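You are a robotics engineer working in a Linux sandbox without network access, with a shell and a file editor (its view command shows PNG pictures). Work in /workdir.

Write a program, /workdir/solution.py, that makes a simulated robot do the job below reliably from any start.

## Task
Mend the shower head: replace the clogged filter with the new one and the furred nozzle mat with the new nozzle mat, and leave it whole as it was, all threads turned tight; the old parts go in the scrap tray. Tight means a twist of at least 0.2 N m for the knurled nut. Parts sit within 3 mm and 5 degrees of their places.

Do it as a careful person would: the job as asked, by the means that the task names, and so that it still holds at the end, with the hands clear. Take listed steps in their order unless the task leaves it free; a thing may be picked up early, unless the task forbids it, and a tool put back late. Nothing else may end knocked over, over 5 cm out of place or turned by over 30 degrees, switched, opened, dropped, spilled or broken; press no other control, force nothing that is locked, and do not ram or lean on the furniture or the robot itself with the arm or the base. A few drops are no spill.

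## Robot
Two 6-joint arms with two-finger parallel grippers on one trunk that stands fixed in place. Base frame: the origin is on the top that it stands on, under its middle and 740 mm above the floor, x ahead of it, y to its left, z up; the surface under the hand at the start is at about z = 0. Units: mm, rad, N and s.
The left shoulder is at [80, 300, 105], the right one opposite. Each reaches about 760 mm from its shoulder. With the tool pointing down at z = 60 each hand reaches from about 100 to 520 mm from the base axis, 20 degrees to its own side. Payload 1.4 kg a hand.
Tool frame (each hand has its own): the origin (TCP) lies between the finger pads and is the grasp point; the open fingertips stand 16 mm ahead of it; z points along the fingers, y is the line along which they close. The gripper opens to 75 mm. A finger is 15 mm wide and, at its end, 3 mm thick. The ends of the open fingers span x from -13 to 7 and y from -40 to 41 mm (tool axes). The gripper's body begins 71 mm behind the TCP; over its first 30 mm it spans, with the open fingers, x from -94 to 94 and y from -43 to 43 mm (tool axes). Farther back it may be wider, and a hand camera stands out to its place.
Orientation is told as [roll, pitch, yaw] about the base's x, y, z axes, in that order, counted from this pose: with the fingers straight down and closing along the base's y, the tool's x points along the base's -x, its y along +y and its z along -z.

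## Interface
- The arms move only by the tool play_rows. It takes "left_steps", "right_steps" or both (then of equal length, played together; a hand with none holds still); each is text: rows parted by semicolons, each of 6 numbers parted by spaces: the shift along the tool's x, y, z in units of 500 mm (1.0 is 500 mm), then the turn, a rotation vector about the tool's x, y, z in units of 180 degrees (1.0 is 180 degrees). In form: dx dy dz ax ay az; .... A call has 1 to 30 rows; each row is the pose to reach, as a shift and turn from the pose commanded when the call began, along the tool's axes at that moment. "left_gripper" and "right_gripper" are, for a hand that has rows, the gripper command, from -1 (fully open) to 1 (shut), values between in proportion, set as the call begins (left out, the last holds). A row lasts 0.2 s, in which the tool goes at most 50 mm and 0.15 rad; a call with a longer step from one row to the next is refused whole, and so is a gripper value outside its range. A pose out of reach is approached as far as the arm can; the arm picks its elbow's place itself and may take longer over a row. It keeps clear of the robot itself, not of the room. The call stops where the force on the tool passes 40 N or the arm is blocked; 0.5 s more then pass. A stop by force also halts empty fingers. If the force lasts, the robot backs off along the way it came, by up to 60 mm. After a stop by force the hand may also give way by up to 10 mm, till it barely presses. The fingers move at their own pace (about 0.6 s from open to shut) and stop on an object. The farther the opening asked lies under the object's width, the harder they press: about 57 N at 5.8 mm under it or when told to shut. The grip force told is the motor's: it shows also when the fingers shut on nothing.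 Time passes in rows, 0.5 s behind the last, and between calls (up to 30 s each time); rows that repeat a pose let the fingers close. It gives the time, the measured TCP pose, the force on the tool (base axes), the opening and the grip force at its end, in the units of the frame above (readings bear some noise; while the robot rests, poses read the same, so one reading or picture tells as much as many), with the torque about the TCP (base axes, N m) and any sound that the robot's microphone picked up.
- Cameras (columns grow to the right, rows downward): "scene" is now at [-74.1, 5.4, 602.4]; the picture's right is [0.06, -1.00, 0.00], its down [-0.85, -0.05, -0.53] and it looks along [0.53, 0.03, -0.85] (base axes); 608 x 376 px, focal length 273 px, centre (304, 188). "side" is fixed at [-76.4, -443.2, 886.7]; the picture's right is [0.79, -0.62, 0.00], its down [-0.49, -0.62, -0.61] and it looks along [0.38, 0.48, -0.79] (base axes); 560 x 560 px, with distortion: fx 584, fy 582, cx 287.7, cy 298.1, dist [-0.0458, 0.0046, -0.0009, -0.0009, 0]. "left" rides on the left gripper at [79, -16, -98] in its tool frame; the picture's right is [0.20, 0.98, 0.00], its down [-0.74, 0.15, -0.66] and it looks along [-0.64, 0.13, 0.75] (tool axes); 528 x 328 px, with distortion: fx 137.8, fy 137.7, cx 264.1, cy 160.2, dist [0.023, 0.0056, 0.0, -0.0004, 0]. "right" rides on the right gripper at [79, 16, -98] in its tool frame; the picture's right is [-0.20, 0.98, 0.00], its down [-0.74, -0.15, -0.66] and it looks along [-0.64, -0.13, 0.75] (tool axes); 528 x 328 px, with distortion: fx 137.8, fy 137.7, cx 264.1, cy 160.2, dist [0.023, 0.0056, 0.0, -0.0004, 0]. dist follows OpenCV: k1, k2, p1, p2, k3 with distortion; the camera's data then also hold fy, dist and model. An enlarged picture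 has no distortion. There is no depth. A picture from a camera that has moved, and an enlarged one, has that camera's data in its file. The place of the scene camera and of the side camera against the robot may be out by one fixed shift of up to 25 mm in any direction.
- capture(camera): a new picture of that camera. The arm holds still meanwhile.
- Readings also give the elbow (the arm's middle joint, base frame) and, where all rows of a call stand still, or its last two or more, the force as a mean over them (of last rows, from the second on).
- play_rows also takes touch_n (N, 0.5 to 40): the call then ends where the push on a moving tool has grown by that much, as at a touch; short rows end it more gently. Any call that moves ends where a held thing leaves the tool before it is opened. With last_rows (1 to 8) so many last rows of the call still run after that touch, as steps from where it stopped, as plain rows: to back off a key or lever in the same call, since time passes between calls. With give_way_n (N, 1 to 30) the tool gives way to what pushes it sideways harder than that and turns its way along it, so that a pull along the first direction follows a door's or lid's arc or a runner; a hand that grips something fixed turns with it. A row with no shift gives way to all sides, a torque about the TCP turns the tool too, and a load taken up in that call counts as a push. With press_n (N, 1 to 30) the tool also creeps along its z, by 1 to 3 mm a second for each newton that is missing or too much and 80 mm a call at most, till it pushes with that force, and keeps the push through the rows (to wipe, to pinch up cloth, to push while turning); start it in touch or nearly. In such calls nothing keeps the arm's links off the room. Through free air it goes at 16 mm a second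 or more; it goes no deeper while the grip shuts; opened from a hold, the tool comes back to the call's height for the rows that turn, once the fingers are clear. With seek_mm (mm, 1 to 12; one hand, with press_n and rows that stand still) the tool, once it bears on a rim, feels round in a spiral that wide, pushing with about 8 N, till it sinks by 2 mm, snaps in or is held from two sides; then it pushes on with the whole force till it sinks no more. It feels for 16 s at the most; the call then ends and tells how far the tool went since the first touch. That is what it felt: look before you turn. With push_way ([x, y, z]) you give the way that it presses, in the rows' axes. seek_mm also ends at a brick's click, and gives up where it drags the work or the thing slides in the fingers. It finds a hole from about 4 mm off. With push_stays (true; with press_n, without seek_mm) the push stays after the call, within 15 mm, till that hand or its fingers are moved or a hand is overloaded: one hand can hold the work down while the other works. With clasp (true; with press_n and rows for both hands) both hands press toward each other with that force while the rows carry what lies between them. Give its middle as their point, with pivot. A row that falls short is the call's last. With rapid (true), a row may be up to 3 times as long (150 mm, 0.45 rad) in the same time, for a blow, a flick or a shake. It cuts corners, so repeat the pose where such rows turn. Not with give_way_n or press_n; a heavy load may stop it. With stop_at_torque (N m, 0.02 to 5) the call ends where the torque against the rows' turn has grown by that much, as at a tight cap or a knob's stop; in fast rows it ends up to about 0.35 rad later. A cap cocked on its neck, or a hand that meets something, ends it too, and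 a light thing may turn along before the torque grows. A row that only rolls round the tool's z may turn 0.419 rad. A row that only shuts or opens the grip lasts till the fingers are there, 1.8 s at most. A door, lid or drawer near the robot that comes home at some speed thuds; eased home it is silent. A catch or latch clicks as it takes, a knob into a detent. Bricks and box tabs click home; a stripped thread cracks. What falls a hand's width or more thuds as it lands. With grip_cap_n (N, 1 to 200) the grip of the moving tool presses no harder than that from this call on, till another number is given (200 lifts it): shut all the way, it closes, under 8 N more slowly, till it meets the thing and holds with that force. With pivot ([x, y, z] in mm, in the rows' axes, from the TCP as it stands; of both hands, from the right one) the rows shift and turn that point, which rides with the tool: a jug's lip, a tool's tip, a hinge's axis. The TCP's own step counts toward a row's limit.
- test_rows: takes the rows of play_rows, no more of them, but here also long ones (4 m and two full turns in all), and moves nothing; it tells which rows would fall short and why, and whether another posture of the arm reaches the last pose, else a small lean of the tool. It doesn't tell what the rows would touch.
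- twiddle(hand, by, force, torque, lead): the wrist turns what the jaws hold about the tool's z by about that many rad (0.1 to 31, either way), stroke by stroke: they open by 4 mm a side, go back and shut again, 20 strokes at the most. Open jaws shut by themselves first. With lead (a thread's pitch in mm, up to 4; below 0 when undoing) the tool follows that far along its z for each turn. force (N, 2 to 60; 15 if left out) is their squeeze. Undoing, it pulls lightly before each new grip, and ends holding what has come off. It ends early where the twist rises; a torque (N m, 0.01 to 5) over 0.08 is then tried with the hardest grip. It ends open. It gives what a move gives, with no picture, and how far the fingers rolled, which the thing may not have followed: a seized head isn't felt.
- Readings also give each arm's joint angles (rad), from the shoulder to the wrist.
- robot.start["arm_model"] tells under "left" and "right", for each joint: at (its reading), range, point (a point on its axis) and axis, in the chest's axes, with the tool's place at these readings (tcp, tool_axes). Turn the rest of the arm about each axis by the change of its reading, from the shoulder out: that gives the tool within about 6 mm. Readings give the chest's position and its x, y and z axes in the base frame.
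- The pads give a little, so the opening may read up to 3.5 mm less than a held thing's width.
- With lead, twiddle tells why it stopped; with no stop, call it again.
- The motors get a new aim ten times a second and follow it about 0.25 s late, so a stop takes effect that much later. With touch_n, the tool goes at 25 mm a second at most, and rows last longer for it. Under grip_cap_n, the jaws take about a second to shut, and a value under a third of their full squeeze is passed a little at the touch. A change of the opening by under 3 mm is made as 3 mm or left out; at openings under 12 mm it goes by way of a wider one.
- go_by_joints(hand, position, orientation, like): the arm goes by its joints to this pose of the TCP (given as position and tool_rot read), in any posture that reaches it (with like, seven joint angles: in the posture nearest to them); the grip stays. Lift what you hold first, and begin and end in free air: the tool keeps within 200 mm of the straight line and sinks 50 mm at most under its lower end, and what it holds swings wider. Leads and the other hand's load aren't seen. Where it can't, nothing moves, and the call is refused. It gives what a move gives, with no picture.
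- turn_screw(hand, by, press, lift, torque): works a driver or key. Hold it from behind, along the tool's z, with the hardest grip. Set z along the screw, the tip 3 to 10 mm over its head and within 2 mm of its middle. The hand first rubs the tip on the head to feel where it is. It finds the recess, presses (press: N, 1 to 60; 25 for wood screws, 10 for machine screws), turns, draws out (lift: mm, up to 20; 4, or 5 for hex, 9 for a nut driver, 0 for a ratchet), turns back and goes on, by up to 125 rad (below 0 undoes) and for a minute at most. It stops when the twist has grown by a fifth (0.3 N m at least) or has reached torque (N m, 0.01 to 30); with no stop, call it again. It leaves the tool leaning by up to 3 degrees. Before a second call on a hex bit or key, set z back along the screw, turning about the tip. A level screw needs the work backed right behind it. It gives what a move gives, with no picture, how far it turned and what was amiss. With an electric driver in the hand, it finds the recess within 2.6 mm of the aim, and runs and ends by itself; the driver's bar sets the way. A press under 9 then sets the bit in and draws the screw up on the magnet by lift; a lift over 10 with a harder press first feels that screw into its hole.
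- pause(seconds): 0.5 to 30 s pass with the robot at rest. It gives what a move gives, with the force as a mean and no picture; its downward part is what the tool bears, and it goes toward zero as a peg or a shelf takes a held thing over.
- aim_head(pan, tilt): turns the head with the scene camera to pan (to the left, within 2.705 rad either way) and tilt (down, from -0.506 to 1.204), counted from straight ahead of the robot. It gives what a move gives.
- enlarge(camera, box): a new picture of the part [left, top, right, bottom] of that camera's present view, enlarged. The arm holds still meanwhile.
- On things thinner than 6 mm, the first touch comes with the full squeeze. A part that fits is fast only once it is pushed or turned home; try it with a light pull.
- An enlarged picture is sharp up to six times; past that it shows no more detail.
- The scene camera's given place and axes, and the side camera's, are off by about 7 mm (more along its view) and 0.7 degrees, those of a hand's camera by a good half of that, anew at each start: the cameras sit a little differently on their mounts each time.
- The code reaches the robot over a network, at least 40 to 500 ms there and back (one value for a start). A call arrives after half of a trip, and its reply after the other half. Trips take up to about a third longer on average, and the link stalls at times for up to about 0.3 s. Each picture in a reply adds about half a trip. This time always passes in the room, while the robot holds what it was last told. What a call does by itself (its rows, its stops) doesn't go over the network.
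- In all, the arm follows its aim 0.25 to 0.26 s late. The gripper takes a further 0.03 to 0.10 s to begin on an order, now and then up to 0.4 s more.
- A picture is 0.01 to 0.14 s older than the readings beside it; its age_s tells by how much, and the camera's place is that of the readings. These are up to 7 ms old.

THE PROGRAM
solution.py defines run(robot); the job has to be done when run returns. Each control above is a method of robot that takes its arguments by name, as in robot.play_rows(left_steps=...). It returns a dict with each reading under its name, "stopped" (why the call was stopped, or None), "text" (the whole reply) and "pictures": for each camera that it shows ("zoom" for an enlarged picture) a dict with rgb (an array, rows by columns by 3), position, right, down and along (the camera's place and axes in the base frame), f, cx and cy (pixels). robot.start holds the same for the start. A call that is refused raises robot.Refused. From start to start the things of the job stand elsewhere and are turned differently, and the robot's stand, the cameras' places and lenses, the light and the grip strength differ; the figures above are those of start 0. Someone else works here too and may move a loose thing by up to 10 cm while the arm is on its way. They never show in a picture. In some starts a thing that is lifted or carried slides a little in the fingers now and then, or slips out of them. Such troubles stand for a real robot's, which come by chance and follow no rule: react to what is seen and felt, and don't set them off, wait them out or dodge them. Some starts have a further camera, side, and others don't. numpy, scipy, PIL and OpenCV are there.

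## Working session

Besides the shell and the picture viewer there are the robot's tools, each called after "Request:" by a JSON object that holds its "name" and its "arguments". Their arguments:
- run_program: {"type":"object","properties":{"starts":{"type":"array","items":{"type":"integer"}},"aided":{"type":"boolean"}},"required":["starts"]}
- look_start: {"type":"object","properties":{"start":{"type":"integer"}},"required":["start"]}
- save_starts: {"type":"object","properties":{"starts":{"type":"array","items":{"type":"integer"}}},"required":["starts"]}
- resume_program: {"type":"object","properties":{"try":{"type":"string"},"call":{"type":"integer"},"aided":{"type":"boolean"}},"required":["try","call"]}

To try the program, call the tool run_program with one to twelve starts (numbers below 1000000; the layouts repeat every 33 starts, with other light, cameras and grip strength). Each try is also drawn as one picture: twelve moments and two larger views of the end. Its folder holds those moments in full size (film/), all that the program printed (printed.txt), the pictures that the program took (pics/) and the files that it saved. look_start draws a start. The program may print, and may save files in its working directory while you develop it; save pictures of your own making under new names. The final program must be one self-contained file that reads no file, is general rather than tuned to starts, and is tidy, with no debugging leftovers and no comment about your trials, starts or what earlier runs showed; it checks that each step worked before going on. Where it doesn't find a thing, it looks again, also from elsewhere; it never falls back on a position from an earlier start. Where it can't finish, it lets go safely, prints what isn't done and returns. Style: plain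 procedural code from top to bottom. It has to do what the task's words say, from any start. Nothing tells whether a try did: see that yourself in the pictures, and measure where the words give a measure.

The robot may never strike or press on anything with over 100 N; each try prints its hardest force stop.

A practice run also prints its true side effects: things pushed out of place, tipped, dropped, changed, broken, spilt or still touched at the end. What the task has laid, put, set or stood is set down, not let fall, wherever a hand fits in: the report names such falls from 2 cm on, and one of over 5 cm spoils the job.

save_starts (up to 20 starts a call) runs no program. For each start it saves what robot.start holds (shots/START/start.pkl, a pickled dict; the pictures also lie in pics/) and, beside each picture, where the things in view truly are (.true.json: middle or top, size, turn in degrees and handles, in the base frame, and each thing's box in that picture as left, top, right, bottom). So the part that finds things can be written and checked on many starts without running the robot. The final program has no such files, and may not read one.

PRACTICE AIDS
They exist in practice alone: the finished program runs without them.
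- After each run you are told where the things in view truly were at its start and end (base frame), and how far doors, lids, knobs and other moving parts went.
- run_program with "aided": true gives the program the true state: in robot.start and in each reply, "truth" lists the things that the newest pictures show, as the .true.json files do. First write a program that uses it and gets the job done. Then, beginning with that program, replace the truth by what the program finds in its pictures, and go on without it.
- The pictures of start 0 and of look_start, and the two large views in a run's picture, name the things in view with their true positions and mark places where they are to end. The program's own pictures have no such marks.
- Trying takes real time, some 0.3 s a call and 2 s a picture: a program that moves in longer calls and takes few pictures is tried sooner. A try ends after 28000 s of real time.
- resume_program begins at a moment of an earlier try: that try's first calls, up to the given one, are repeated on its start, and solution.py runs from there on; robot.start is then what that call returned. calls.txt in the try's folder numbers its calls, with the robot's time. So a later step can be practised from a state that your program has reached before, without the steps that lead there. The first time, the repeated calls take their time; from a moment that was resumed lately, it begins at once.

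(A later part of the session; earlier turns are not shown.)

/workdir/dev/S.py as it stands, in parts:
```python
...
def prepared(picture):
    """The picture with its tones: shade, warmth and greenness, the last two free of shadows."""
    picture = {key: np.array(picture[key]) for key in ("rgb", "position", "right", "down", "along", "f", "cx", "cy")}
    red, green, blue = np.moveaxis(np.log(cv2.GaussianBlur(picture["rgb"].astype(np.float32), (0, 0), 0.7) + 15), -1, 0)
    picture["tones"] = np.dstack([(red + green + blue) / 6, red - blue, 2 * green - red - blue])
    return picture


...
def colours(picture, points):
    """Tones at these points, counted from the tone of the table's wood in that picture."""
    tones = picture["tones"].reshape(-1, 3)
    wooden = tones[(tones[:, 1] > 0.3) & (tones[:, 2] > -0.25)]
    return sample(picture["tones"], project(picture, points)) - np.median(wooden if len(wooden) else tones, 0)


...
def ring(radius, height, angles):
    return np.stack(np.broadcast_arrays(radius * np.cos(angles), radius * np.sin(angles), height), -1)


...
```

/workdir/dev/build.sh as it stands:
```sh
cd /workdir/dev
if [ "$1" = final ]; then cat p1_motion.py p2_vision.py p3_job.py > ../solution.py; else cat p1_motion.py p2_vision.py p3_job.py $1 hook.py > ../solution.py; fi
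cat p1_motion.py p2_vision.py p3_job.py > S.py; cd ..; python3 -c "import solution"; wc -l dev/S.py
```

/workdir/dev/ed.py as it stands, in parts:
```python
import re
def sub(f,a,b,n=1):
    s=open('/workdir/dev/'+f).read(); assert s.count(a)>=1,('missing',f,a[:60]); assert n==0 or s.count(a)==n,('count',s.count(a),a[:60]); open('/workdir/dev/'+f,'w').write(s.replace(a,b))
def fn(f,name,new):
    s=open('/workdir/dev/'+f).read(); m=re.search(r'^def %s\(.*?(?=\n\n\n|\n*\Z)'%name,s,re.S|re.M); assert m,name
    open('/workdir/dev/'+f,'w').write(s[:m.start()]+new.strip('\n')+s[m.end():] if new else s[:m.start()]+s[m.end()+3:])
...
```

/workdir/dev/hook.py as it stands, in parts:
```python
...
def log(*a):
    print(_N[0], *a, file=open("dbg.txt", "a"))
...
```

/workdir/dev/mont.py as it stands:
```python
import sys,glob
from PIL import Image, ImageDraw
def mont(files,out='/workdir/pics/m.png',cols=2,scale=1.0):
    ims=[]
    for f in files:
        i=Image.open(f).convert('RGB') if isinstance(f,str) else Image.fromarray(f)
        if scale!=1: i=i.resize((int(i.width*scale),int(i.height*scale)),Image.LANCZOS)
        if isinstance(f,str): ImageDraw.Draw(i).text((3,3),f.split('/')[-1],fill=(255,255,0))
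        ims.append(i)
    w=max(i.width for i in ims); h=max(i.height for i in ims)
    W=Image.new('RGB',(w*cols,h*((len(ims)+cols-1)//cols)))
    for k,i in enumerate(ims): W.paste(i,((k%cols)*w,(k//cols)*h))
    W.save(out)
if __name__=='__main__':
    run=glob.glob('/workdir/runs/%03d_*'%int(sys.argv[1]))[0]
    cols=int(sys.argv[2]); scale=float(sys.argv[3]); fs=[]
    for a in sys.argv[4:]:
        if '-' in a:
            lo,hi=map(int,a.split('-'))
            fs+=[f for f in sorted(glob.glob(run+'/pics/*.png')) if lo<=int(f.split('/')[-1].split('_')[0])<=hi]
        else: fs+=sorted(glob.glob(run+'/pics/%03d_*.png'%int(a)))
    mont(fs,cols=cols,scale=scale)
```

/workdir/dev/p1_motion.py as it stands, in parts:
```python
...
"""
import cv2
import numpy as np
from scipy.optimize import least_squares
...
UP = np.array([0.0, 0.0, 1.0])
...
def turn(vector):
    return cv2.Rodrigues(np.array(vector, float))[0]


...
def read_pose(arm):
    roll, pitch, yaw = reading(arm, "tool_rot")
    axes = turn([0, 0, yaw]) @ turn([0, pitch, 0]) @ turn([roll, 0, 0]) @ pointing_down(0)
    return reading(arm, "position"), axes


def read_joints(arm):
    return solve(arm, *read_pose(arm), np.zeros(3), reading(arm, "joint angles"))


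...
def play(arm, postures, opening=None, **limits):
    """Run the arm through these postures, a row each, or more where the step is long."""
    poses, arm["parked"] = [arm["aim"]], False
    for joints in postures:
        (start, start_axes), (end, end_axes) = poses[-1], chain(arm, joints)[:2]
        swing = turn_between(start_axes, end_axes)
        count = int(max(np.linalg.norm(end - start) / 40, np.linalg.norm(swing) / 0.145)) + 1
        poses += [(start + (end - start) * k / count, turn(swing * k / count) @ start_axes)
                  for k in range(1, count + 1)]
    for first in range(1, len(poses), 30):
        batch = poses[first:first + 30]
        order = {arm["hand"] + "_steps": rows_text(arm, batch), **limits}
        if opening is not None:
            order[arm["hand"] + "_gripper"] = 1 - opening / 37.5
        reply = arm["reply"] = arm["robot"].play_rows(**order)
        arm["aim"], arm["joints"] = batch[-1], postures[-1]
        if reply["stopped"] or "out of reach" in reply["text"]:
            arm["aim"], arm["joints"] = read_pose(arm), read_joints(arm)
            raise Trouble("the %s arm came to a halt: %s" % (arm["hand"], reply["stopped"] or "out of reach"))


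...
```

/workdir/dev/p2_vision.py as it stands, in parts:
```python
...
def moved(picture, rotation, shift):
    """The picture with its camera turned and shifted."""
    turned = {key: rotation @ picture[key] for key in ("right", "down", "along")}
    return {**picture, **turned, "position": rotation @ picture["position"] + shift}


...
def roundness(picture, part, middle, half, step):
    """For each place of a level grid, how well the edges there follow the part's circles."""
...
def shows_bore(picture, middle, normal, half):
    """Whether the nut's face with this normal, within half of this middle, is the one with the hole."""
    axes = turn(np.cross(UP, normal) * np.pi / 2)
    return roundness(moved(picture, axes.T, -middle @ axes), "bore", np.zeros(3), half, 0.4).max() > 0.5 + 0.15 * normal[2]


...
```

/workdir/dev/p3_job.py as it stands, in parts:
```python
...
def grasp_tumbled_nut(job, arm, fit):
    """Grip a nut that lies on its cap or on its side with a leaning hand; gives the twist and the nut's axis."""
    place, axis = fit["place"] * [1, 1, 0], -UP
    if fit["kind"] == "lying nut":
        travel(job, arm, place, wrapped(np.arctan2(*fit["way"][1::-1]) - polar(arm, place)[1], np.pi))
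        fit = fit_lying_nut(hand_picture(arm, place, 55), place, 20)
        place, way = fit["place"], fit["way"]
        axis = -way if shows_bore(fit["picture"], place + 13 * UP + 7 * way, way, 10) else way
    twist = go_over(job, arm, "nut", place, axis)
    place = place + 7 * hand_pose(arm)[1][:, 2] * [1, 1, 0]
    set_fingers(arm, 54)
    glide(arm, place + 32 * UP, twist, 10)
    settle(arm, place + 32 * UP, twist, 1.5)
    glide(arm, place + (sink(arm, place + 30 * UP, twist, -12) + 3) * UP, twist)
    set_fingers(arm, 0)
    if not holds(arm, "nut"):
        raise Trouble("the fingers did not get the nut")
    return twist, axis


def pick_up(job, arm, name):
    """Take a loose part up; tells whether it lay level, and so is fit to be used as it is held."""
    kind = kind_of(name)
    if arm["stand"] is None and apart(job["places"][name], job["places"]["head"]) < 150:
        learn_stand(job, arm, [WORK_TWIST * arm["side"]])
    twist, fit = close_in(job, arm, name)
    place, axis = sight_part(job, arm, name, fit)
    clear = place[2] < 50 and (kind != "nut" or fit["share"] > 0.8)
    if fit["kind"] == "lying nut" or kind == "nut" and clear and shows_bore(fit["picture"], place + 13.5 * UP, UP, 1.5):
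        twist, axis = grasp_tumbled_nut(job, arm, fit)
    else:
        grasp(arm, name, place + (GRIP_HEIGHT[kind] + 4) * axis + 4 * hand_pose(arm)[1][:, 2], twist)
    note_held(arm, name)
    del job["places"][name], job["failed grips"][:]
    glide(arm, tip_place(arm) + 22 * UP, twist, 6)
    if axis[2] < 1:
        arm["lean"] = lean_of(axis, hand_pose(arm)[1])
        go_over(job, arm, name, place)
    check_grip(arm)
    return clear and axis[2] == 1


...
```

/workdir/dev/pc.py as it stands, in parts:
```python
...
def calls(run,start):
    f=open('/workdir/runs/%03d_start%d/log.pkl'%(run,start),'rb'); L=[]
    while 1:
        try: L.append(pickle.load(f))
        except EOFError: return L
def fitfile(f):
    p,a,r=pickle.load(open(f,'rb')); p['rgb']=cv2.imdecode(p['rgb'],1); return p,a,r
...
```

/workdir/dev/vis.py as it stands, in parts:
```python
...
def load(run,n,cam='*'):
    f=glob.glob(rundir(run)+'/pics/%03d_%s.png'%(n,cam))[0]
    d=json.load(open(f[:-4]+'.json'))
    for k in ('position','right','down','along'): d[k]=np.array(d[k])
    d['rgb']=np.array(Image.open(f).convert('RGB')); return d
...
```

```bash
cd /workdir/dev && cat hook.py x3.py x4.py lg.py t39.py
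```

```text
# ---- development hook
import pickle as _pk, time as _tm
np.set_printoptions(precision=2, suppress=True, linewidth=200)
_N = [0]; _T = {}
def log(*a):
    print(_N[0], *a, file=open("dbg.txt", "a"))
class _Spy:
    def __init__(s, r): s.r = r; s.start = r.start; s.Refused = r.Refused; _pk.dump((0, 'start', {}, _strip(r.start)), open('log.pkl', 'ab'))
    def __getattr__(s, n):
        def f(**k):
            _N[0] += 1
            r = getattr(s.r, n)(**k)
            _pk.dump((_N[0], n, k, _strip(r)), open('log.pkl', 'ab'))
            for t in r.get('truth', []):
                if 'centre' in t and 'leaf' not in t['name']:
                    v = [int(x) for x in (*t['centre'], t['yaw'], t['tilt'])]
                    if _T.get(t['name']) != v: _T[t['name']] = v; log('      TRUTH', t['name'], v)
            if r.get('stopped'): log('STOPPED', r['stopped'])
            x = [l for l in r['text'].split('\n') if l.strip() and not l.startswith(('left_', 'right_', 'chest', 'head pan', 't:', 'right joints', 'left joints', 'stops so far', 'stopped in'))]
            if x and n == 'play_rows': log('TEXT', x)
            return r
        return f
def _strip(r):
    d = {k: v for k, v in r.items() if k != 'pictures'}
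    d['pictures'] = {c: {k: v for k, v in p.items() if k != 'rgb'} for c, p in r.get('pictures', {}).items()}
    return d
_run = run
def run(robot):
    _run(_Spy(robot))
def _brief(v):
        if 'hand' in v: return v['hand'][0].upper()
        if 'arms' in v: return ''
        if 'share' in v: return 'fit%s tilt%s %.2f' % (v['place'].round(1), np.degrees(turn_between(np.eye(3), v['axes']))[:2].round(1), v['share'])
        if 'rgb' in v: return 'pic'
        return '{' + ' '.join(_brief(x) for x in v.values()) + '}'
    if isinstance(v, np.ndarray): return str(v.round(1)) if v.size < 8 else 'arr'
    if isinstance(v, (float, np.floating)): return '%.2f' % v
    if v is ASKEW: return 'ASKEW'
    if isinstance(v, (tuple, list)): return '(' + ' '.join(_brief(x) for x in v) + ')'
    return getattr(v, '__name__', str(v))
_D = [0]
def _wrap(n, pre=False):
    f = globals()[n]
    def g(*a, **k):
        head = ' ' * _D[0] + n + ' ' + ' '.join(_brief(x) for x in a)
        if pre: log(head)
        _D[0] += 1
        try: r = f(*a, **k)
        except Trouble as e:
            if not hasattr(e, 'told'): log(head, 'TROUBLE', e); e.told = 1
            raise
        finally: _D[0] -= 1
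        arm = next((x for x in a if isinstance(x, dict) and 'hand' in x), None)
        x = ''
        if n in ('settle', 'rub', 'sink', 'roll', 'comes_off', 'grasp', 'grip_nut'): x = 'at%s F%s Tz%.2f o%.1f g%.0f' % (tip_place(arm).round(1), reading(arm, 'force').round(), reading(arm, 'ft_torque')[2], reading(arm, 'opening'), reading(arm, 'grip_force'))
        if n == 'check_grip': x = 'tip%s lean%s spin%.1f' % (arm['tip'].round(1), np.degrees(turn_between(np.eye(3), arm['lean']))[:2].round(1), np.degrees(arm['spin']))
        if n == 'level_by': x = np.degrees(arm['slack'][4:6]).round(1)
        if n in ('fit_part', 'fit_tray'):
            p = {k: v for k, v in a[0].items() if k != 'tones'}; p['rgb'] = cv2.imencode('.png', p['rgb'])[1]
            _pk.dump((p, a[1:], r and {k: v for k, v in r.items() if k != 'picture'}), open('fit_%04d_%s.pkl' % (_N[0], a[1] if n == 'fit_part' else 'tray'), 'wb'))
        if n in ('fit_lying_nut', 'shows_bore'):
            p = {k: v for k, v in a[0].items() if k != 'tones'}; p['rgb'] = cv2.imencode('.png', p['rgb'])[1]
            _pk.dump((p, a[1:], r), open('%s_%04d.pkl' % (n, _N[0]), 'wb'))
        if not pre: log(head, '->', _brief(r) if r is not None else '', x)
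        return r
    g.__name__ = n; globals()[n] = g
for _n in 'move_part pick_up take_off set_aside scrap mount start_nut tighten find check_stand recover'.split():
    if _n in globals(): _wrap(_n, True)
for _n in 'fit_part fit_tray spot settle sink roll comes_off grasp check_grip level_by free_spot go_over choose_taker rub lens_shift frame_yaw fit_lying_nut shows_bore grasp_tumbled_nut sight_tray'.split():
    if _n in globals(): _wrap(_n)

_mt = map_table
def map_table(job):
    r = _mt(job); cv2.imwrite('map_%04d.png' % _N[0], np.dstack([job['bare'] * 120, job['bare'] * 120, job['tall'] * 255]).astype(np.uint8)); return r
_rg = rated_grips
def rated_grips(job, arm, *a):
    r = _rg(job, arm, *a); log('   rated', arm['hand'], np.round(r[0], 1)); return r


# ---- experiment: let parts fall on the way
import random as _rd
_DROP = dict(left=None)
_play, _move = play, move_part
def play(arm, postures, opening=None, **limits):
    if arm['held'] and _DROP['left'] is not None and opening is None and not limits and len(postures) > 3:
        pts = np.array([arm['aim'][0]] + [chain(arm, j)[0] for j in postures])
        d = np.cumsum(np.linalg.norm(np.diff(pts, axis=0), axis=1))
        if np.linalg.norm(pts[-1] - pts[0]) > 12:
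            if d[-1] > _DROP['left']:
                k = np.searchsorted(d, _DROP['left']); _DROP['left'] = None
                _play(arm, postures[:k + 1]); log('DROP', arm['held'], tip_place(arm).round())
                _play(arm, [postures[k]] * 2, reading(arm, 'opening') + 10); _play(arm, [postures[k]] * 2, 0)
                raise Trouble("dropped")
            _DROP['left'] -= d[-1]
    _play(arm, postures, opening, **limits)
def move_part(job, name, put):
    _DROP['left'] = _rd.uniform(15, 330) if _rd.random() < 0.7 else None
    _move(job, name, put)
    _DROP['left'] = None


# ---- experiment: tumble the nut and right it again
import random as _rd
def run(robot):
    global shows_bore
    job = {"robot": robot, "arms": [make_arm(robot, "left"), make_arm(robot, "right")],
           "stack": ["old filter", "old mat", "frame", "nut"], "places": {}, "false leads": [], "failed grips": [],
           "scene shift": np.zeros(3), "bare": np.zeros(TABLE.shape[:2], bool), "tall": np.zeros(TABLE.shape[:2], bool)}
    prepare(job); move_part(job, "nut", set_aside); arm = job['main']; true = shows_bore
    def lie(*a):
        true(*a); return True if a[2][2] > .5 else not true(*a)
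    for k, wrong in enumerate((1, 0, 1, 1, 0, 0, 1, 0, 0)):
        log('move_part ROUND', k, wrong); shows_bore = lie if wrong else true
        try:
            job['failed grips'] = [(arm['hand'], _rd.uniform(-2, 2)) for _ in range(4)]
            log('LEVEL', pick_up(job, arm, 'nut'))
            job['failed grips'] = [(arm['hand'], _rd.uniform(-2, 2)) for _ in range(4)]
            set_aside(job, arm)
            if k in (3,):
                p = job['places'].pop('nut')
                for n, picture in zip(range(9), views(job)):
                    spot(job, 'nut', picture); q = {k: v for k, v in picture.items() if k != 'tones'}; _pk.dump((q, p, dict(job['places'])), open('view_%04d.pkl' % _N[0], 'wb'))
                job['places']['nut'] = p
        except Trouble:
            recover(job, 'nut')
            if arm['held']: set_aside(job, arm)
            if 'nut' not in job['places']: return
import sys,re,glob
# lg.py RUN START from to [regex] [-v regex]
run,start,lo,hi=map(int,sys.argv[1:5]); inc=sys.argv[5] if len(sys.argv)>5 else '.'; exc=sys.argv[6] if len(sys.argv)>6 else 'best_twist|level_by|check_stand|move_part|lens_shift|frame_yaw'
L=[l for l in open('/workdir/runs/%03d_start%d/dbg.txt'%(run,start)) if l[0].isdigit() and lo<=int(l.split()[0])<=hi and re.search(inc,l) and not re.search(exc,l)]
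for i,l in enumerate(L):
    if 'TRUTH' in l and i+1<len(L) and 'TRUTH' in L[i+1] and l.split('[')[0].split()[1:]==L[i+1].split('[')[0].split()[1:] and inc!='TRUTH': continue
    l=re.sub(r'\s+',' ',l).replace('[ ','[').replace(' ]',']').replace('fit_part pic ','').replace('TRUTH','T'); l=re.sub(r'(\d)\.(?=[ \]])',r'\1',l)
    print(l[:150])
import S,pc,numpy as np,glob,cv2,pickle
from S import *
L=[]
for f in sorted(glob.glob('/workdir/runs/02[5-9]_start*/shows_bore_*.pkl')):
    p,(m,nrm),r=pc.fitfile(f); P=prepared(p); axes=turn(np.cross(UP,nrm)*np.pi/2)
    q=roundness(moved(P,axes.T,-m@axes),'bore',np.zeros(3),7,0.4).max()
    u=project(p,m).astype(int); k=int(20*p['f']/np.linalg.norm(m-p['position']))
    im=cv2.resize(p['rgb'][max(0,u[1]-k):u[1]+k,max(0,u[0]-k):u[0]+k],(160,160),interpolation=cv2.INTER_CUBIC); cv2.putText(im,'%s:%s %.2f'%(f.split('start')[1][:2],f[-7:-4],q),(2,12),0,.4,(255,255,0)); L.append(im)
pc.mont(L,cols=6)
```

```bash
cd /workdir/dev && for s in 40 41 43; do echo == $s; python3 lg.py 27 $s 0 2000 'ROUND|bore|TROUBLE|LEVEL' | cut -c1-170; done
```

```text
== 40
148 shows_bore pic [273.7 -451.8 16.9] [0 0 1] 1.50 -> False 
169 LEVEL False 
189 shows_bore pic [273.3 -457.2 13] [-0.1 1 -0] 10 -> True 
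208 LEVEL False 
228 shows_bore pic [262.9 -451.3 18.3] [0 0 1] 1.50 -> False 
248 LEVEL False 
269 shows_bore pic [259.7 -446.4 13] [-0.7 0.8 -0] 10 -> False 
269 shows_bore pic [259.7 -446.4 13] [-0.7 0.8 -0] 10 -> False 
288 LEVEL False 
323 shows_bore pic [250.9 -442.8 12.6] [0 0 1] 1.50 -> False 
331 LEVEL True 
352 shows_bore pic [242.1 -449.9 12.8] [0 0 1] 1.50 -> False 
363 LEVEL True 
384 shows_bore pic [232 -441.5 14] [0 0 1] 1.50 -> False 
406 LEVEL False 
439 LEVEL False 
463 shows_bore pic [205.8 -446.8 13] [-0.8 0.6 -0] 10 -> False 
485 LEVEL False 
== 41
151 shows_bore pic [251.8 360.2 12.2] [0 0 1] 1.50 -> False 
173 LEVEL False 
198 shows_bore pic [242 373.5 13] [-0.2 -1 -0] 10 -> True 
220 LEVEL False 
248 shows_bore pic [240.2 372.3 12.4] [0 0 1] 1.50 -> False 
270 LEVEL False 
292 shows_bore pic [253.1 375.3 13] [0 -1 0] 10 -> True 
292 shows_bore pic [253.1 375.3 13] [0 -1 0] 10 -> True 
314 LEVEL False 
353 shows_bore pic [256.2 400.4 8.2] [0 0 1] 1.50 -> False 
364 LEVEL True 
387 shows_bore pic [238.6 402.5 8.8] [0 0 1] 1.50 -> False 
396 LEVEL True 
419 shows_bore pic [239.1 400.4 8] [0 0 1] 1.50 -> False 
442 LEVEL False 
474 LEVEL False 
493 shows_bore pic [238.2 410.2 13] [0.4 -0.9 0] 10 -> False 
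515 LEVEL False 
== 43
150 shows_bore pic [406.1 -400.6 16.4] [0 0 1] 1.50 -> False 
171 LEVEL False 
198 LEVEL False 
222 shows_bore pic [400.4 -395.8 13] [-0.6 -0.8 -0] 10 -> True 
222 shows_bore pic [400.4 -395.8 13] [-0.6 -0.8 -0] 10 -> True 
247 LEVEL False 
273 shows_bore pic [405.1 -425.2 7.8] [0 0 1] 1.50 -> False 
296 LEVEL False 
344 settle R [403.2 -422.1 -2.5] 1.46 1.00 TROUBLE something is in the right hand's way 
352 shows_bore pic [394.9 -430.6 13] [-0.7 -0.7 -0] 10 -> True 
359 settle R [397.9 -428.8 32] 1.14 1.50 TROUBLE the right arm came to a halt: out of reach 
424 go_over R nut [401.5 -431.7 0] [0 0 1] TROUBLE the right arm does not reach the place of the nut 
489 go_over R nut [401.5 -431.7 0] [0 0 1] TROUBLE the right arm does not reach the place of the nut 
554 go_over R nut [401.5 -431.7 0] [0 0 1] TROUBLE the right arm does not reach the place of the nut 
```

```bash
cd /workdir/dev && for s in 40 41 43; do echo == $s; grep -E 'ROUND|TRUTH (knurled )?nut|TRUTH.*nut|shows_bore|LEVEL' /workdir/runs/027_start$s/dbg.txt | awk '/TRUTH/{last=$0; next} {if(last) print last; last=""; print}' | sed 's/  */ /g' | cut -c1-90 | tail -n 42; done
```

```text
== 40
169 LEVEL False
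180 TRUTH knurled nut [291, -457, 13, -169, 85]
181 move_part ROUND 1 0
189 shows_bore pic [ 273.3 -457.2 13. ] [-0.1 1. -0. ] 10 -> True 
208 TRUTH knurled nut [282, -448, 43, -114, 15]
208 LEVEL False
221 TRUTH knurled nut [282, -446, 8, -126, 0]
222 move_part ROUND 2 1
228 shows_bore pic [ 262.9 -451.3 18.3] [0. 0. 1.] 1.50 -> False 
248 TRUTH knurled nut [281, -440, 46, -78, 70]
248 LEVEL False
260 TRUTH knurled nut [279, -439, 13, 26, 85]
261 move_part ROUND 3 1
269 shows_bore pic [ 259.7 -446.4 13. ] [-0.7 0.8 -0. ] 10 -> False 
269 shows_bore pic [ 259.7 -446.4 13. ] [-0.7 0.8 -0. ] 10 -> False 
288 TRUTH knurled nut [269, -428, 38, 112, 155]
288 LEVEL False
299 TRUTH knurled nut [269, -432, 8, 108, 180]
313 move_part ROUND 4 0
323 shows_bore pic [ 250.9 -442.8 12.6] [0. 0. 1.] 1.50 -> False 
330 TRUTH knurled nut [267, -433, 26, 108, 179]
331 LEVEL True
342 TRUTH knurled nut [259, -440, 8, 148, 180]
346 move_part ROUND 5 0
352 shows_bore pic [ 242.1 -449.9 12.8] [0. 0. 1.] 1.50 -> False 
362 TRUTH knurled nut [250, -442, 19, 149, 178]
363 LEVEL True
378 TRUTH knurled nut [248, -435, 8, 48, 180]
378 move_part ROUND 6 1
380 TRUTH knurled nut [247, -434, 8, 47, 180]
384 shows_bore pic [ 232. -441.5 14. ] [0. 0. 1.] 1.50 -> False 
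406 TRUTH knurled nut [257, -435, 40, 43, 111]
406 LEVEL False
419 TRUTH knurled nut [240, -448, 13, -46, 85]
420 move_part ROUND 7 0
438 TRUTH knurled nut [240, -448, 32, -47, 85]
439 LEVEL False
454 TRUTH knurled nut [223, -441, 13, 77, 85]
455 move_part ROUND 8 0
463 shows_bore pic [ 205.8 -446.8 13. ] [-0.8 0.6 -0. ] 10 -> False 
485 TRUTH knurled nut [235, -449, 52, 115, 31]
485 LEVEL False
== 41
173 TRUTH knurled nut [247, 366, 42, -56, 63]
173 LEVEL False
186 TRUTH knurled nut [235, 381, 13, -9, 90]
186 move_part ROUND 1 0
198 shows_bore pic [242. 373.5 13. ] [-0.2 -1. -0. ] 10 -> True 
220 TRUTH knurled nut [226, 374, 50, -58, 17]
220 LEVEL False
236 TRUTH knurled nut [230, 375, 8, -59, 0]
237 move_part ROUND 2 1
248 shows_bore pic [240.2 372.3 12.4] [0. 0. 1.] 1.50 -> False 
270 TRUTH knurled nut [233, 375, 46, 22, 64]
270 LEVEL False
283 TRUTH knurled nut [243, 384, 13, 170, 85]
284 move_part ROUND 3 1
292 shows_bore pic [253.1 375.3 13. ] [ 0. -1. 0.] 10 -> True 
292 shows_bore pic [253.1 375.3 13. ] [ 0. -1. 0.] 10 -> True 
314 TRUTH knurled nut [241, 396, 50, -125, 140]
314 LEVEL False
329 TRUTH knurled nut [241, 407, 8, -117, 180]
343 move_part ROUND 4 0
353 shows_bore pic [256.2 400.4 8.2] [0. 0. 1.] 1.50 -> False 
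364 TRUTH knurled nut [232, 406, 19, -117, 179]
364 LEVEL True
380 TRUTH knurled nut [229, 402, 8, 35, 180]
381 move_part ROUND 5 0
387 shows_bore pic [238.6 402.5 8.8] [0. 0. 1.] 1.50 -> False 
395 TRUTH knurled nut [225, 401, 26, 34, 180]
396 LEVEL True
412 TRUTH knurled nut [230, 400, 8, 25, 180]
413 move_part ROUND 6 1
419 shows_bore pic [239.1 400.4 8. ] [0. 0. 1.] 1.50 -> False 
442 TRUTH knurled nut [224, 405, 56, 36, 109]
442 LEVEL False
457 TRUTH knurled nut [223, 413, 13, 39, 85]
458 move_part ROUND 7 0
473 TRUTH knurled nut [222, 414, 32, 30, 85]
474 LEVEL False
481 TRUTH knurled nut [227, 416, 13, 32, 85]
485 move_part ROUND 8 0
493 shows_bore pic [238.2 410.2 13. ] [ 0.4 -0.9 0. ] 10 -> False 
515 TRUTH knurled nut [219, 426, 57, 108, 33]
515 LEVEL False
== 43
143 TRUTH knurled nut [423, -400, 8, -89, 0]
144 move_part ROUND 0 1
150 shows_bore pic [ 406.1 -400.6 16.4] [0. 0. 1.] 1.50 -> False 
171 TRUTH knurled nut [412, -398, 137, -115, 69]
171 LEVEL False
182 TRUTH knurled nut [413, -390, 13, 159, 85]
183 move_part ROUND 1 0
197 TRUTH knurled nut [413, -391, 31, 157, 86]
198 LEVEL False
212 TRUTH knurled nut [420, -393, 13, 157, 85]
213 move_part ROUND 2 1
222 shows_bore pic [ 400.4 -395.8 13. ] [-0.6 -0.8 -0. ] 10 -> True 
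222 shows_bore pic [ 400.4 -395.8 13. ] [-0.6 -0.8 -0. ] 10 -> True 
247 TRUTH knurled nut [415, -401, 143, -71, 146]
247 LEVEL False
262 TRUTH knurled nut [419, -419, 8, -75, 180]
263 move_part ROUND 3 1
273 shows_bore pic [ 405.1 -425.2 7.8] [0. 0. 1.] 1.50 -> False 
296 TRUTH knurled nut [416, -426, 101, -48, 110]
296 LEVEL False
312 TRUTH knurled nut [414, -429, 13, -30, 85]
326 move_part ROUND 4 0
344 move_part ROUND 5 0
352 shows_bore pic [ 394.9 -430.6 13. ] [-0.7 -0.7 -0. ] 10 -> True 
359 move_part ROUND 6 1
424 move_part ROUND 7 0
489 move_part ROUND 8 0
```

```bash
cd /workdir/dev && sed -i "s/p,(m,nrm),r=pc.fitfile(f)/p,(m,nrm,hf),r=pc.fitfile(f)/; s/02\[5-9\]_start/02[7-9]_start/; s/np.zeros(3),7,0.4/np.zeros(3),hf,0.4/" t39.py && python3 t39.py
```

```text
(no output)
```

View /workdir/pics/m.png

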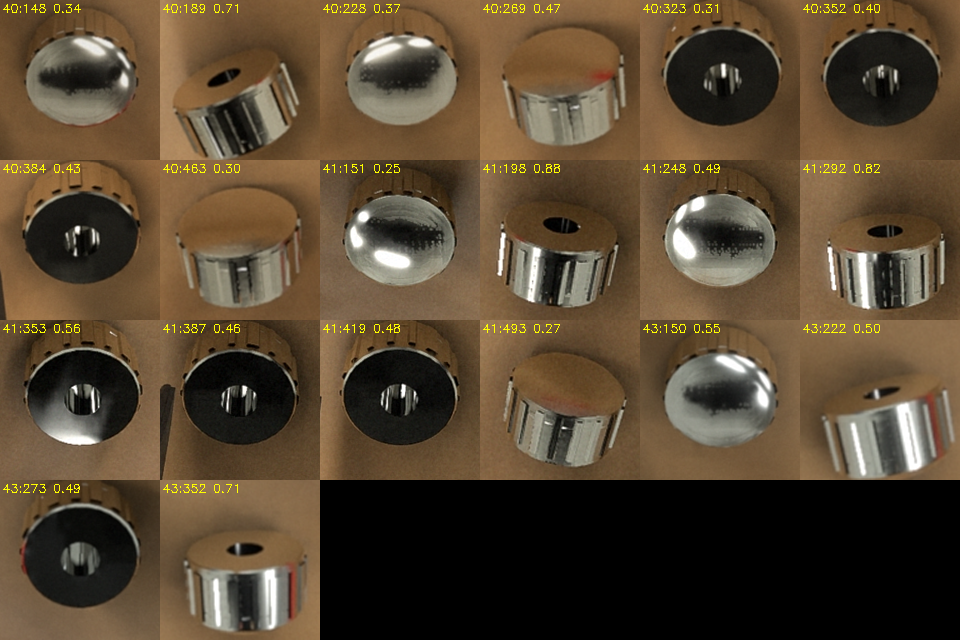

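```bash
cd /workdir/dev && cat pc.py | head -40; cat > t41.py <<'E'
import pickle,numpy as np,collections
np.set_printoptions(precision=2,suppress=True)
f=open('/workdir/runs/027_start43/log.pkl','rb'); C=collections.Counter()
while 1:
    try: n,name,k,r=pickle.load(f)
    except EOFError: break
    if n==0: print(np.array(r['arm_model']['right']['range']).T)
    if 354<=n<=363: print(n,name,r.get('right_joint angles'),r.get('right_position'),r.get('right_tool_rot'),[l for l in r['text'].split('\n') if not l.startswith(('left','right','chest','head','t:'))][:3])
E
python3 t41.py | cut -c1-700
```

```text
import pickle,glob,sys,numpy as np,cv2
from mont import mont
def calls(run,start):
    f=open('/workdir/runs/%03d_start%d/log.pkl'%(run,start),'rb'); L=[]
    while 1:
        try: L.append(pickle.load(f))
        except EOFError: return L
def fitfile(f):
    p,a,r=pickle.load(open(f,'rb')); p['rgb']=cv2.imdecode(p['rgb'],1); return p,a,r
def fits(run,start,n): return fitfile(glob.glob('/workdir/runs/%03d_start%d/fit_%04d_*.pkl'%(run,start,n))[0])
def drawn(p,a,r):
    import S
    im=p['rgb'].copy()
    if r and 'axes' in r:
        for rad,h in S.CIRCLES[a[0]]:
            for u in S.project(p,r['place']+S.ring(rad,h,np.arange(0,6.28,.12))@r['axes'].T): cv2.circle(im,u.round().astype(int).tolist(),0,(0,255,0),2)
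    elif r:
        for u in S.project(p,r['place']+np.array([[x,y,25] for x in(-100,100) for y in (-80,80)])@S.turn(r['yaw']*S.UP).T): cv2.circle(im,u.round().astype(int).tolist(),3,(0,255,0),-1)
    return im
if __name__=='__main__':
    run,start,cols=map(int,sys.argv[1:4]); L=[]
    for a in sys.argv[5:]:
        if ':' in a: start,a=a.split(':'); start=int(start)
        try: L.append(drawn(*fits(run,start,int(a))))
        except IndexError: L+=glob.glob('/workdir/runs/%03d_start%d/pics/%03d_*.png'%(run,start,int(a)))
    mont(L,cols=cols,scale=float(sys.argv[4]))
def inl(p,r,scale=3,pad=15):
    import S
    P=S.prepared(p); u=S.project(p,r['place']+S.ring(S.CIRCLES[r['kind']][0][0]+pad,5,np.arange(0,6.28,.12))@r['axes'].T)
    lo=np.maximum(u.min(0),0).astype(int); hi=np.minimum(u.max(0),p['rgb'].shape[1::-1]).astype(int)
    im=cv2.resize(p['rgb'][lo[1]:hi[1],lo[0]:hi[0]],None,fx=scale,fy=scale,interpolation=cv2.INTER_CUBIC)
    for rad,h in S.CIRCLES[r['kind']]:
        L,n=S.edge_lines(P,rad,h,r['place'],r['axes'],1); eye=(p['position']-r['place'])@r['axes']; l=L@r['axes']; q=eye+l*(h-eye[2])/l[:,2:]
        for pt,m in zip(S.project(p,p['position']+100*L),np.hypot(q[:,0],q[:,1])-rad): cv2.circle(im,((pt-lo+.5)*scale).astype(int).tolist(),0,(0,255,0) if abs(m)<.33 else (0,0,255),2)
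    return im
[[-2.58 -1.54  0.    0.03 -1.54  0.03 -2.06]
 [ 3.02  2.06  0.    3.05  1.54  3.11  2.06]]
354 play_rows [-0.045, 0.716, 0.0, 1.19, 1.487, 2.066, -0.798] [418.4, -422.9, 89.4] [-0.169, 0.525, 0.769] []
355 play_rows [-0.045, 0.714, 0.0, 1.19, 1.487, 2.065, -0.798] [418.3, -423.2, 89.4] [-0.167, 0.525, 0.769] []
356 play_rows [-0.063, 0.883, 0.0, 1.143, 1.477, 2.047, -0.754] [419.7, -425.9, 35.5] [-0.085, 0.583, 0.754] []
357 play_rows [-0.066, 0.895, 0.0, 1.134, 1.477, 2.047, -0.749] [420.3, -426.9, 32.1] [-0.084, 0.586, 0.747] []
358 play_rows [-0.065, 0.876, 0.0, 1.14, 1.478, 2.046, -0.744] [420.0, -426.4, 38.4] [-0.098, 0.576, 0.736] []
359 play_rows [-0.066, 0.876, 0.0, 1.147, 1.478, 2.049, -0.742] [418.1, -426.6, 37.5] [-0.096, 0.583, 0.735] []
360 test_rows None None None []
361 test_rows None None None []
362 test_rows None None None []
363 test_rows None None None []
```

```bash
cd /workdir/dev && cat > t42.py <<'E'
import S,pc,numpy as np,glob,cv2,pickle
from S import *
R=[]
for f in sorted(glob.glob('/workdir/runs/02[0-9]_start*/fit_*_nut.pkl')):
    p,a,r=pc.fitfile(f)
    if r['share']<0.8 or r['place'][2]>15: continue
    P=prepared(p); c=colours(P,r['place']+ring(np.arange(6.,12.1)[:,None],13.5,np.arange(0,6.28,.1)))[...,0]
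    R.append((float((c<-0.25).mean()),float(np.median(c)),f.split('/')[3][:11]+f[-13:-8]))
R.sort(); print(len(R)); 
for x in R[::max(1,len(R)//8)]+R[-22:]: print('%.2f %.2f %s'%x)
E
python3 t42.py
```

```text
109
0.00 -0.10 024_start14_0753
0.00 0.14 024_start14_0147
0.00 0.17 024_start32_0459
0.00 0.15 023_start24_0424
0.05 0.09 025_start41_0261
0.08 0.12 026_start42_0256
0.11 0.12 023_start12_0375
0.17 0.06 024_start14_0553
1.00 -0.56 027_start40_0384
0.14 0.06 023_start23_0419
0.15 0.05 023_start62_0398
0.15 0.11 027_start43_0271
0.16 0.09 024_start30_0155
0.17 0.06 024_start14_0553
0.66 -0.55 027_start41_0353
0.72 -0.38 027_start41_0351
0.88 -0.38 027_start41_0347
0.96 -0.45 027_start40_0317
0.99 -0.53 027_start40_0382
1.00 -0.76 027_start41_0364
1.00 -0.63 027_start41_0419
1.00 -0.62 027_start41_0387
1.00 -0.61 027_start41_0417
1.00 -0.58 027_start41_0385
1.00 -0.57 027_start40_0363
1.00 -0.56 027_start40_0323
1.00 -0.56 027_start40_0384
1.00 -0.54 027_start40_0352
1.00 -0.53 027_start40_0321
1.00 -0.51 027_start43_0273
1.00 -0.49 027_start40_0350
```

```bash
cd /workdir/dev && cat > t41.py <<'E'
import pc,numpy as np,collections,re
L=pc.calls(27,43)
for n,name,k,r in L:
    if n in(359,):print(n,[l for l in r['text'].split('\n') if 'reach' in l or 'limit' in l]); print(k)
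    if n in(360,361,390,423): print(n,r['text'][:700])
E
python3 t41.py | cut -c1-1100
```

```text
359 ['right hand out of reach, approached as far as the arm can: row 2 (row 2: joint 4 at its end (1 is at the shoulder); short by 5.0 mm and 0.052 rad)']
{'right_steps': '0.0051434 0.0037902 -0.0006751 -0.0037229 0.0046902 -0.0030263;0.0095448 0.0158817 0.0030043 -0.0047885 0.0195923 -0.0057444;0.0014857 -0.0073742 -0.0045739 -0.0022763 -0.0083590 -0.0008369;0.0084261 0.0129264 0.0021609 -0.0045804 0.0158693 -0.0050431;0.0025091 -0.0041295 -0.0033943 -0.0027390 -0.0046308 -0.0014446;0.0073189 0.0099259 0.0012667 -0.0043335 0.0121443 -0.0043564;0.0035505 -0.0009285 -0.0022674 -0.0031620 -0.0009023 -0.0020665;0.0062243 0.0068805 0.0003215 -0.0040477 0.0084178 -0.0036841;0.0046085 0.0022284 -0.0011929 -0.0035457 0.0028261 -0.0027028;0.0051434 0.0037902 -0.0006751 -0.0037229 0.0046902 -0.0030263'}
360 right hand would fall short: row 2, 3, 4, 5, 6 (row 2: joint 4 at its end (1 is at the shoulder); short by 13.0 mm and 0.017 rad; another posture of the arm reaches the last pose)
361 right hand would fall short: row 2, 3, 4, 5, 6, 7, 8, 9, 10, 11, 12, 13 (row 2: joint 4 at its end (1 is at the shoulder); short by 13.0 mm and 0.017 rad; another posture of the arm reaches the last pose)
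390 right hand would fall short: row 2, 3, 4, 5, 6, 7, 8, 9, 10, 11, 12, 13, 14, 16, 17 (row 2: joint 4 at its end (1 is at the shoulder); short by 13.0 mm and 0.017 rad; no clear posture reaches the last pose from here; it does with the tool turned by [-0.244, -0.052, 0.105] rad about the base axes)
423 right hand would fall short: row 2, 3, 4, 5, 6, 7, 8, 9, 10, 11, 12, 13, 14, 15, 16, 17, 18, 19, 20, 21, 26, 28, 29, 30 (row 2: joint 4 at its end (1 is at the shoulder); short by 13.0 mm and 0.017 rad; no clear posture reaches the last pose from here; it does with the tool turned by [0.192, -0.157, -0.087] rad about the base axes)
```

```bash
cd /workdir/dev && cat > t41.py <<'E'
import pc,numpy as np,glob
np.set_printoptions(precision=3,suppress=True)
for d in sorted(glob.glob('/workdir/runs/02[347]_start*')):
    run,st=d.split('/')[-1].split('_start'); L=pc.calls(int(run),int(st))
    J=np.array([r[h+'_joint angles'] for n,name,k,r in L for h in('left','right') if h+'_joint angles' in r])
    o=sum('out of reach' in r['text'] for n,name,k,r in L if name=='play_rows'); t=sum('fall short' in r['text'] for n,name,k,r in L if name=='test_rows')
    print(run,st,np.sort(J[:,4])[-4:],J[:,6].min(),J[:,6].max(),o,t)
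E
python3 t41.py
```

```text
023 10 [1.492 1.494 1.506 1.508] -1.518 1.358 0 0
023 12 [1.511 1.511 1.513 1.517] -1.705 1.372 0 0
023 13 [1.487 1.487 1.489 1.506] -1.354 1.353 0 0
023 16 [1.504 1.504 1.508 1.508] -1.721 1.504 0 0
023 17 [1.492 1.494 1.501 1.503] -1.407 1.356 0 0
023 18 [1.513 1.513 1.515 1.515] -1.363 1.733 0 0
023 19 [1.497 1.503 1.504 1.508] -1.679 1.379 0 0
023 21 [1.506 1.508 1.508 1.508] -1.607 1.552 0 2
023 23 [1.497 1.497 1.497 1.501] -1.705 1.379 0 0
023 24 [1.503 1.503 1.506 1.506] -1.374 1.684 0 0
023 39 [1.506 1.506 1.518 1.522] -1.796 1.658 0 0
023 62 [1.51 1.51 1.51 1.51] -1.389 1.6 0 0
024 11 [1.508 1.508 1.508 1.508] -1.763 1.761 0 4
024 14 [1.511 1.513 1.515 1.517] -1.984 1.775 0 11
024 25 [1.51  1.511 1.511 1.513] -1.747 1.972 0 5
024 27 [1.496 1.496 1.497 1.499] -1.374 1.775 0 0
024 28 [1.489 1.489 1.489 1.504] -1.344 1.714 0 0
024 30 [1.506 1.506 1.506 1.511] -1.773 1.782 0 0
024 31 [1.503 1.504 1.508 1.51 ] -1.37 1.768 0 0
024 32 [1.503 1.504 1.504 1.504] -1.395 1.367 0 0
027 40 [1.503 1.506 1.506 1.508] -1.585 1.728 0 1
027 41 [1.504 1.504 1.508 1.508] -2.026 1.363 0 4
027 43 [1.508 1.51  1.51  1.51 ] -1.782 2.025 1 197
```

```bash
cd /workdir/dev && cat ed.py && cat > e8.py <<'E'
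from ed import *
sub(M,'import cv2\n','import re\n\nimport cv2\n')
sub(M,'''        if reply["stopped"] or "out of reach" in reply["text"]:
            arm["aim"], arm["joints"] = read_pose(arm), read_joints(arm)
''','''        short = re.search(r"out of reach.*?row (\\d+)", reply["text"])
        if reply["stopped"] or short:
            arm["aim"], arm["joints"] = read_pose(arm) if reply["stopped"] else batch[int(short[1]) - 1], read_joints(arm)
''')
fn(V,'shows_bore','''def shows_bore(fit):
    """Whether a nut on its side has its hole toward the camera."""
    axes, face = turn(np.cross(UP, fit["way"]) * np.pi / 2), fit["place"] + 13 * UP + 7 * fit["way"]
    return roundness(moved(fit["picture"], axes.T, -face @ axes), "bore", np.zeros(3), 10, 0.4).max() > 0.5


def is_upturned(fit):
    """Whether a level nut shows its dark, flat face in place of its bright cap."""
    face = fit["place"] + ring(np.arange(6, 13)[:, None], 13.5, np.arange(0, 6.28, 0.1))
    return (colours(fit["picture"], face)[..., 0] < -0.25).mean() > 0.4
''')
sub(J,'''        place, way = fit["place"], fit["way"]
        axis = -way if shows_bore(fit["picture"], place + 13 * UP + 7 * way, way, 10) else way
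''','''        place, axis = fit["place"], -fit["way"] if shows_bore(fit) else fit["way"]
''')
sub(J,'clear and shows_bore(fit["picture"], place + 13.5 * UP, UP, 1.5):','clear and is_upturned(fit):')
E
python3 e8.py && sed -i "s/if n in ('fit_lying_nut', 'shows_bore'):/if n in ('fit_lying_nut',):/; s/fit_lying_nut shows_bore grasp/fit_lying_nut shows_bore is_upturned grasp/" hook.py && sh build.sh && python3 - <<'E'
import pc
for n,name,k,r in pc.calls(27,43):
    if n==359: print(r['stopped'])
E
```

```text
import re
def sub(f,a,b,n=1):
    s=open('/workdir/dev/'+f).read(); assert s.count(a)>=1,('missing',f,a[:60]); assert n==0 or s.count(a)==n,('count',s.count(a),a[:60]); open('/workdir/dev/'+f,'w').write(s.replace(a,b))
def fn(f,name,new):
    s=open('/workdir/dev/'+f).read(); m=re.search(r'^def %s\(.*?(?=\n\n\n|\n*\Z)'%name,s,re.S|re.M); assert m,name
    open('/workdir/dev/'+f,'w').write(s[:m.start()]+new.strip('\n')+s[m.end():] if new else s[:m.start()]+s[m.end()+3:])
M,V,J='p1_motion.py','p2_vision.py','p3_job.py'
1456 dev/S.py
None
```

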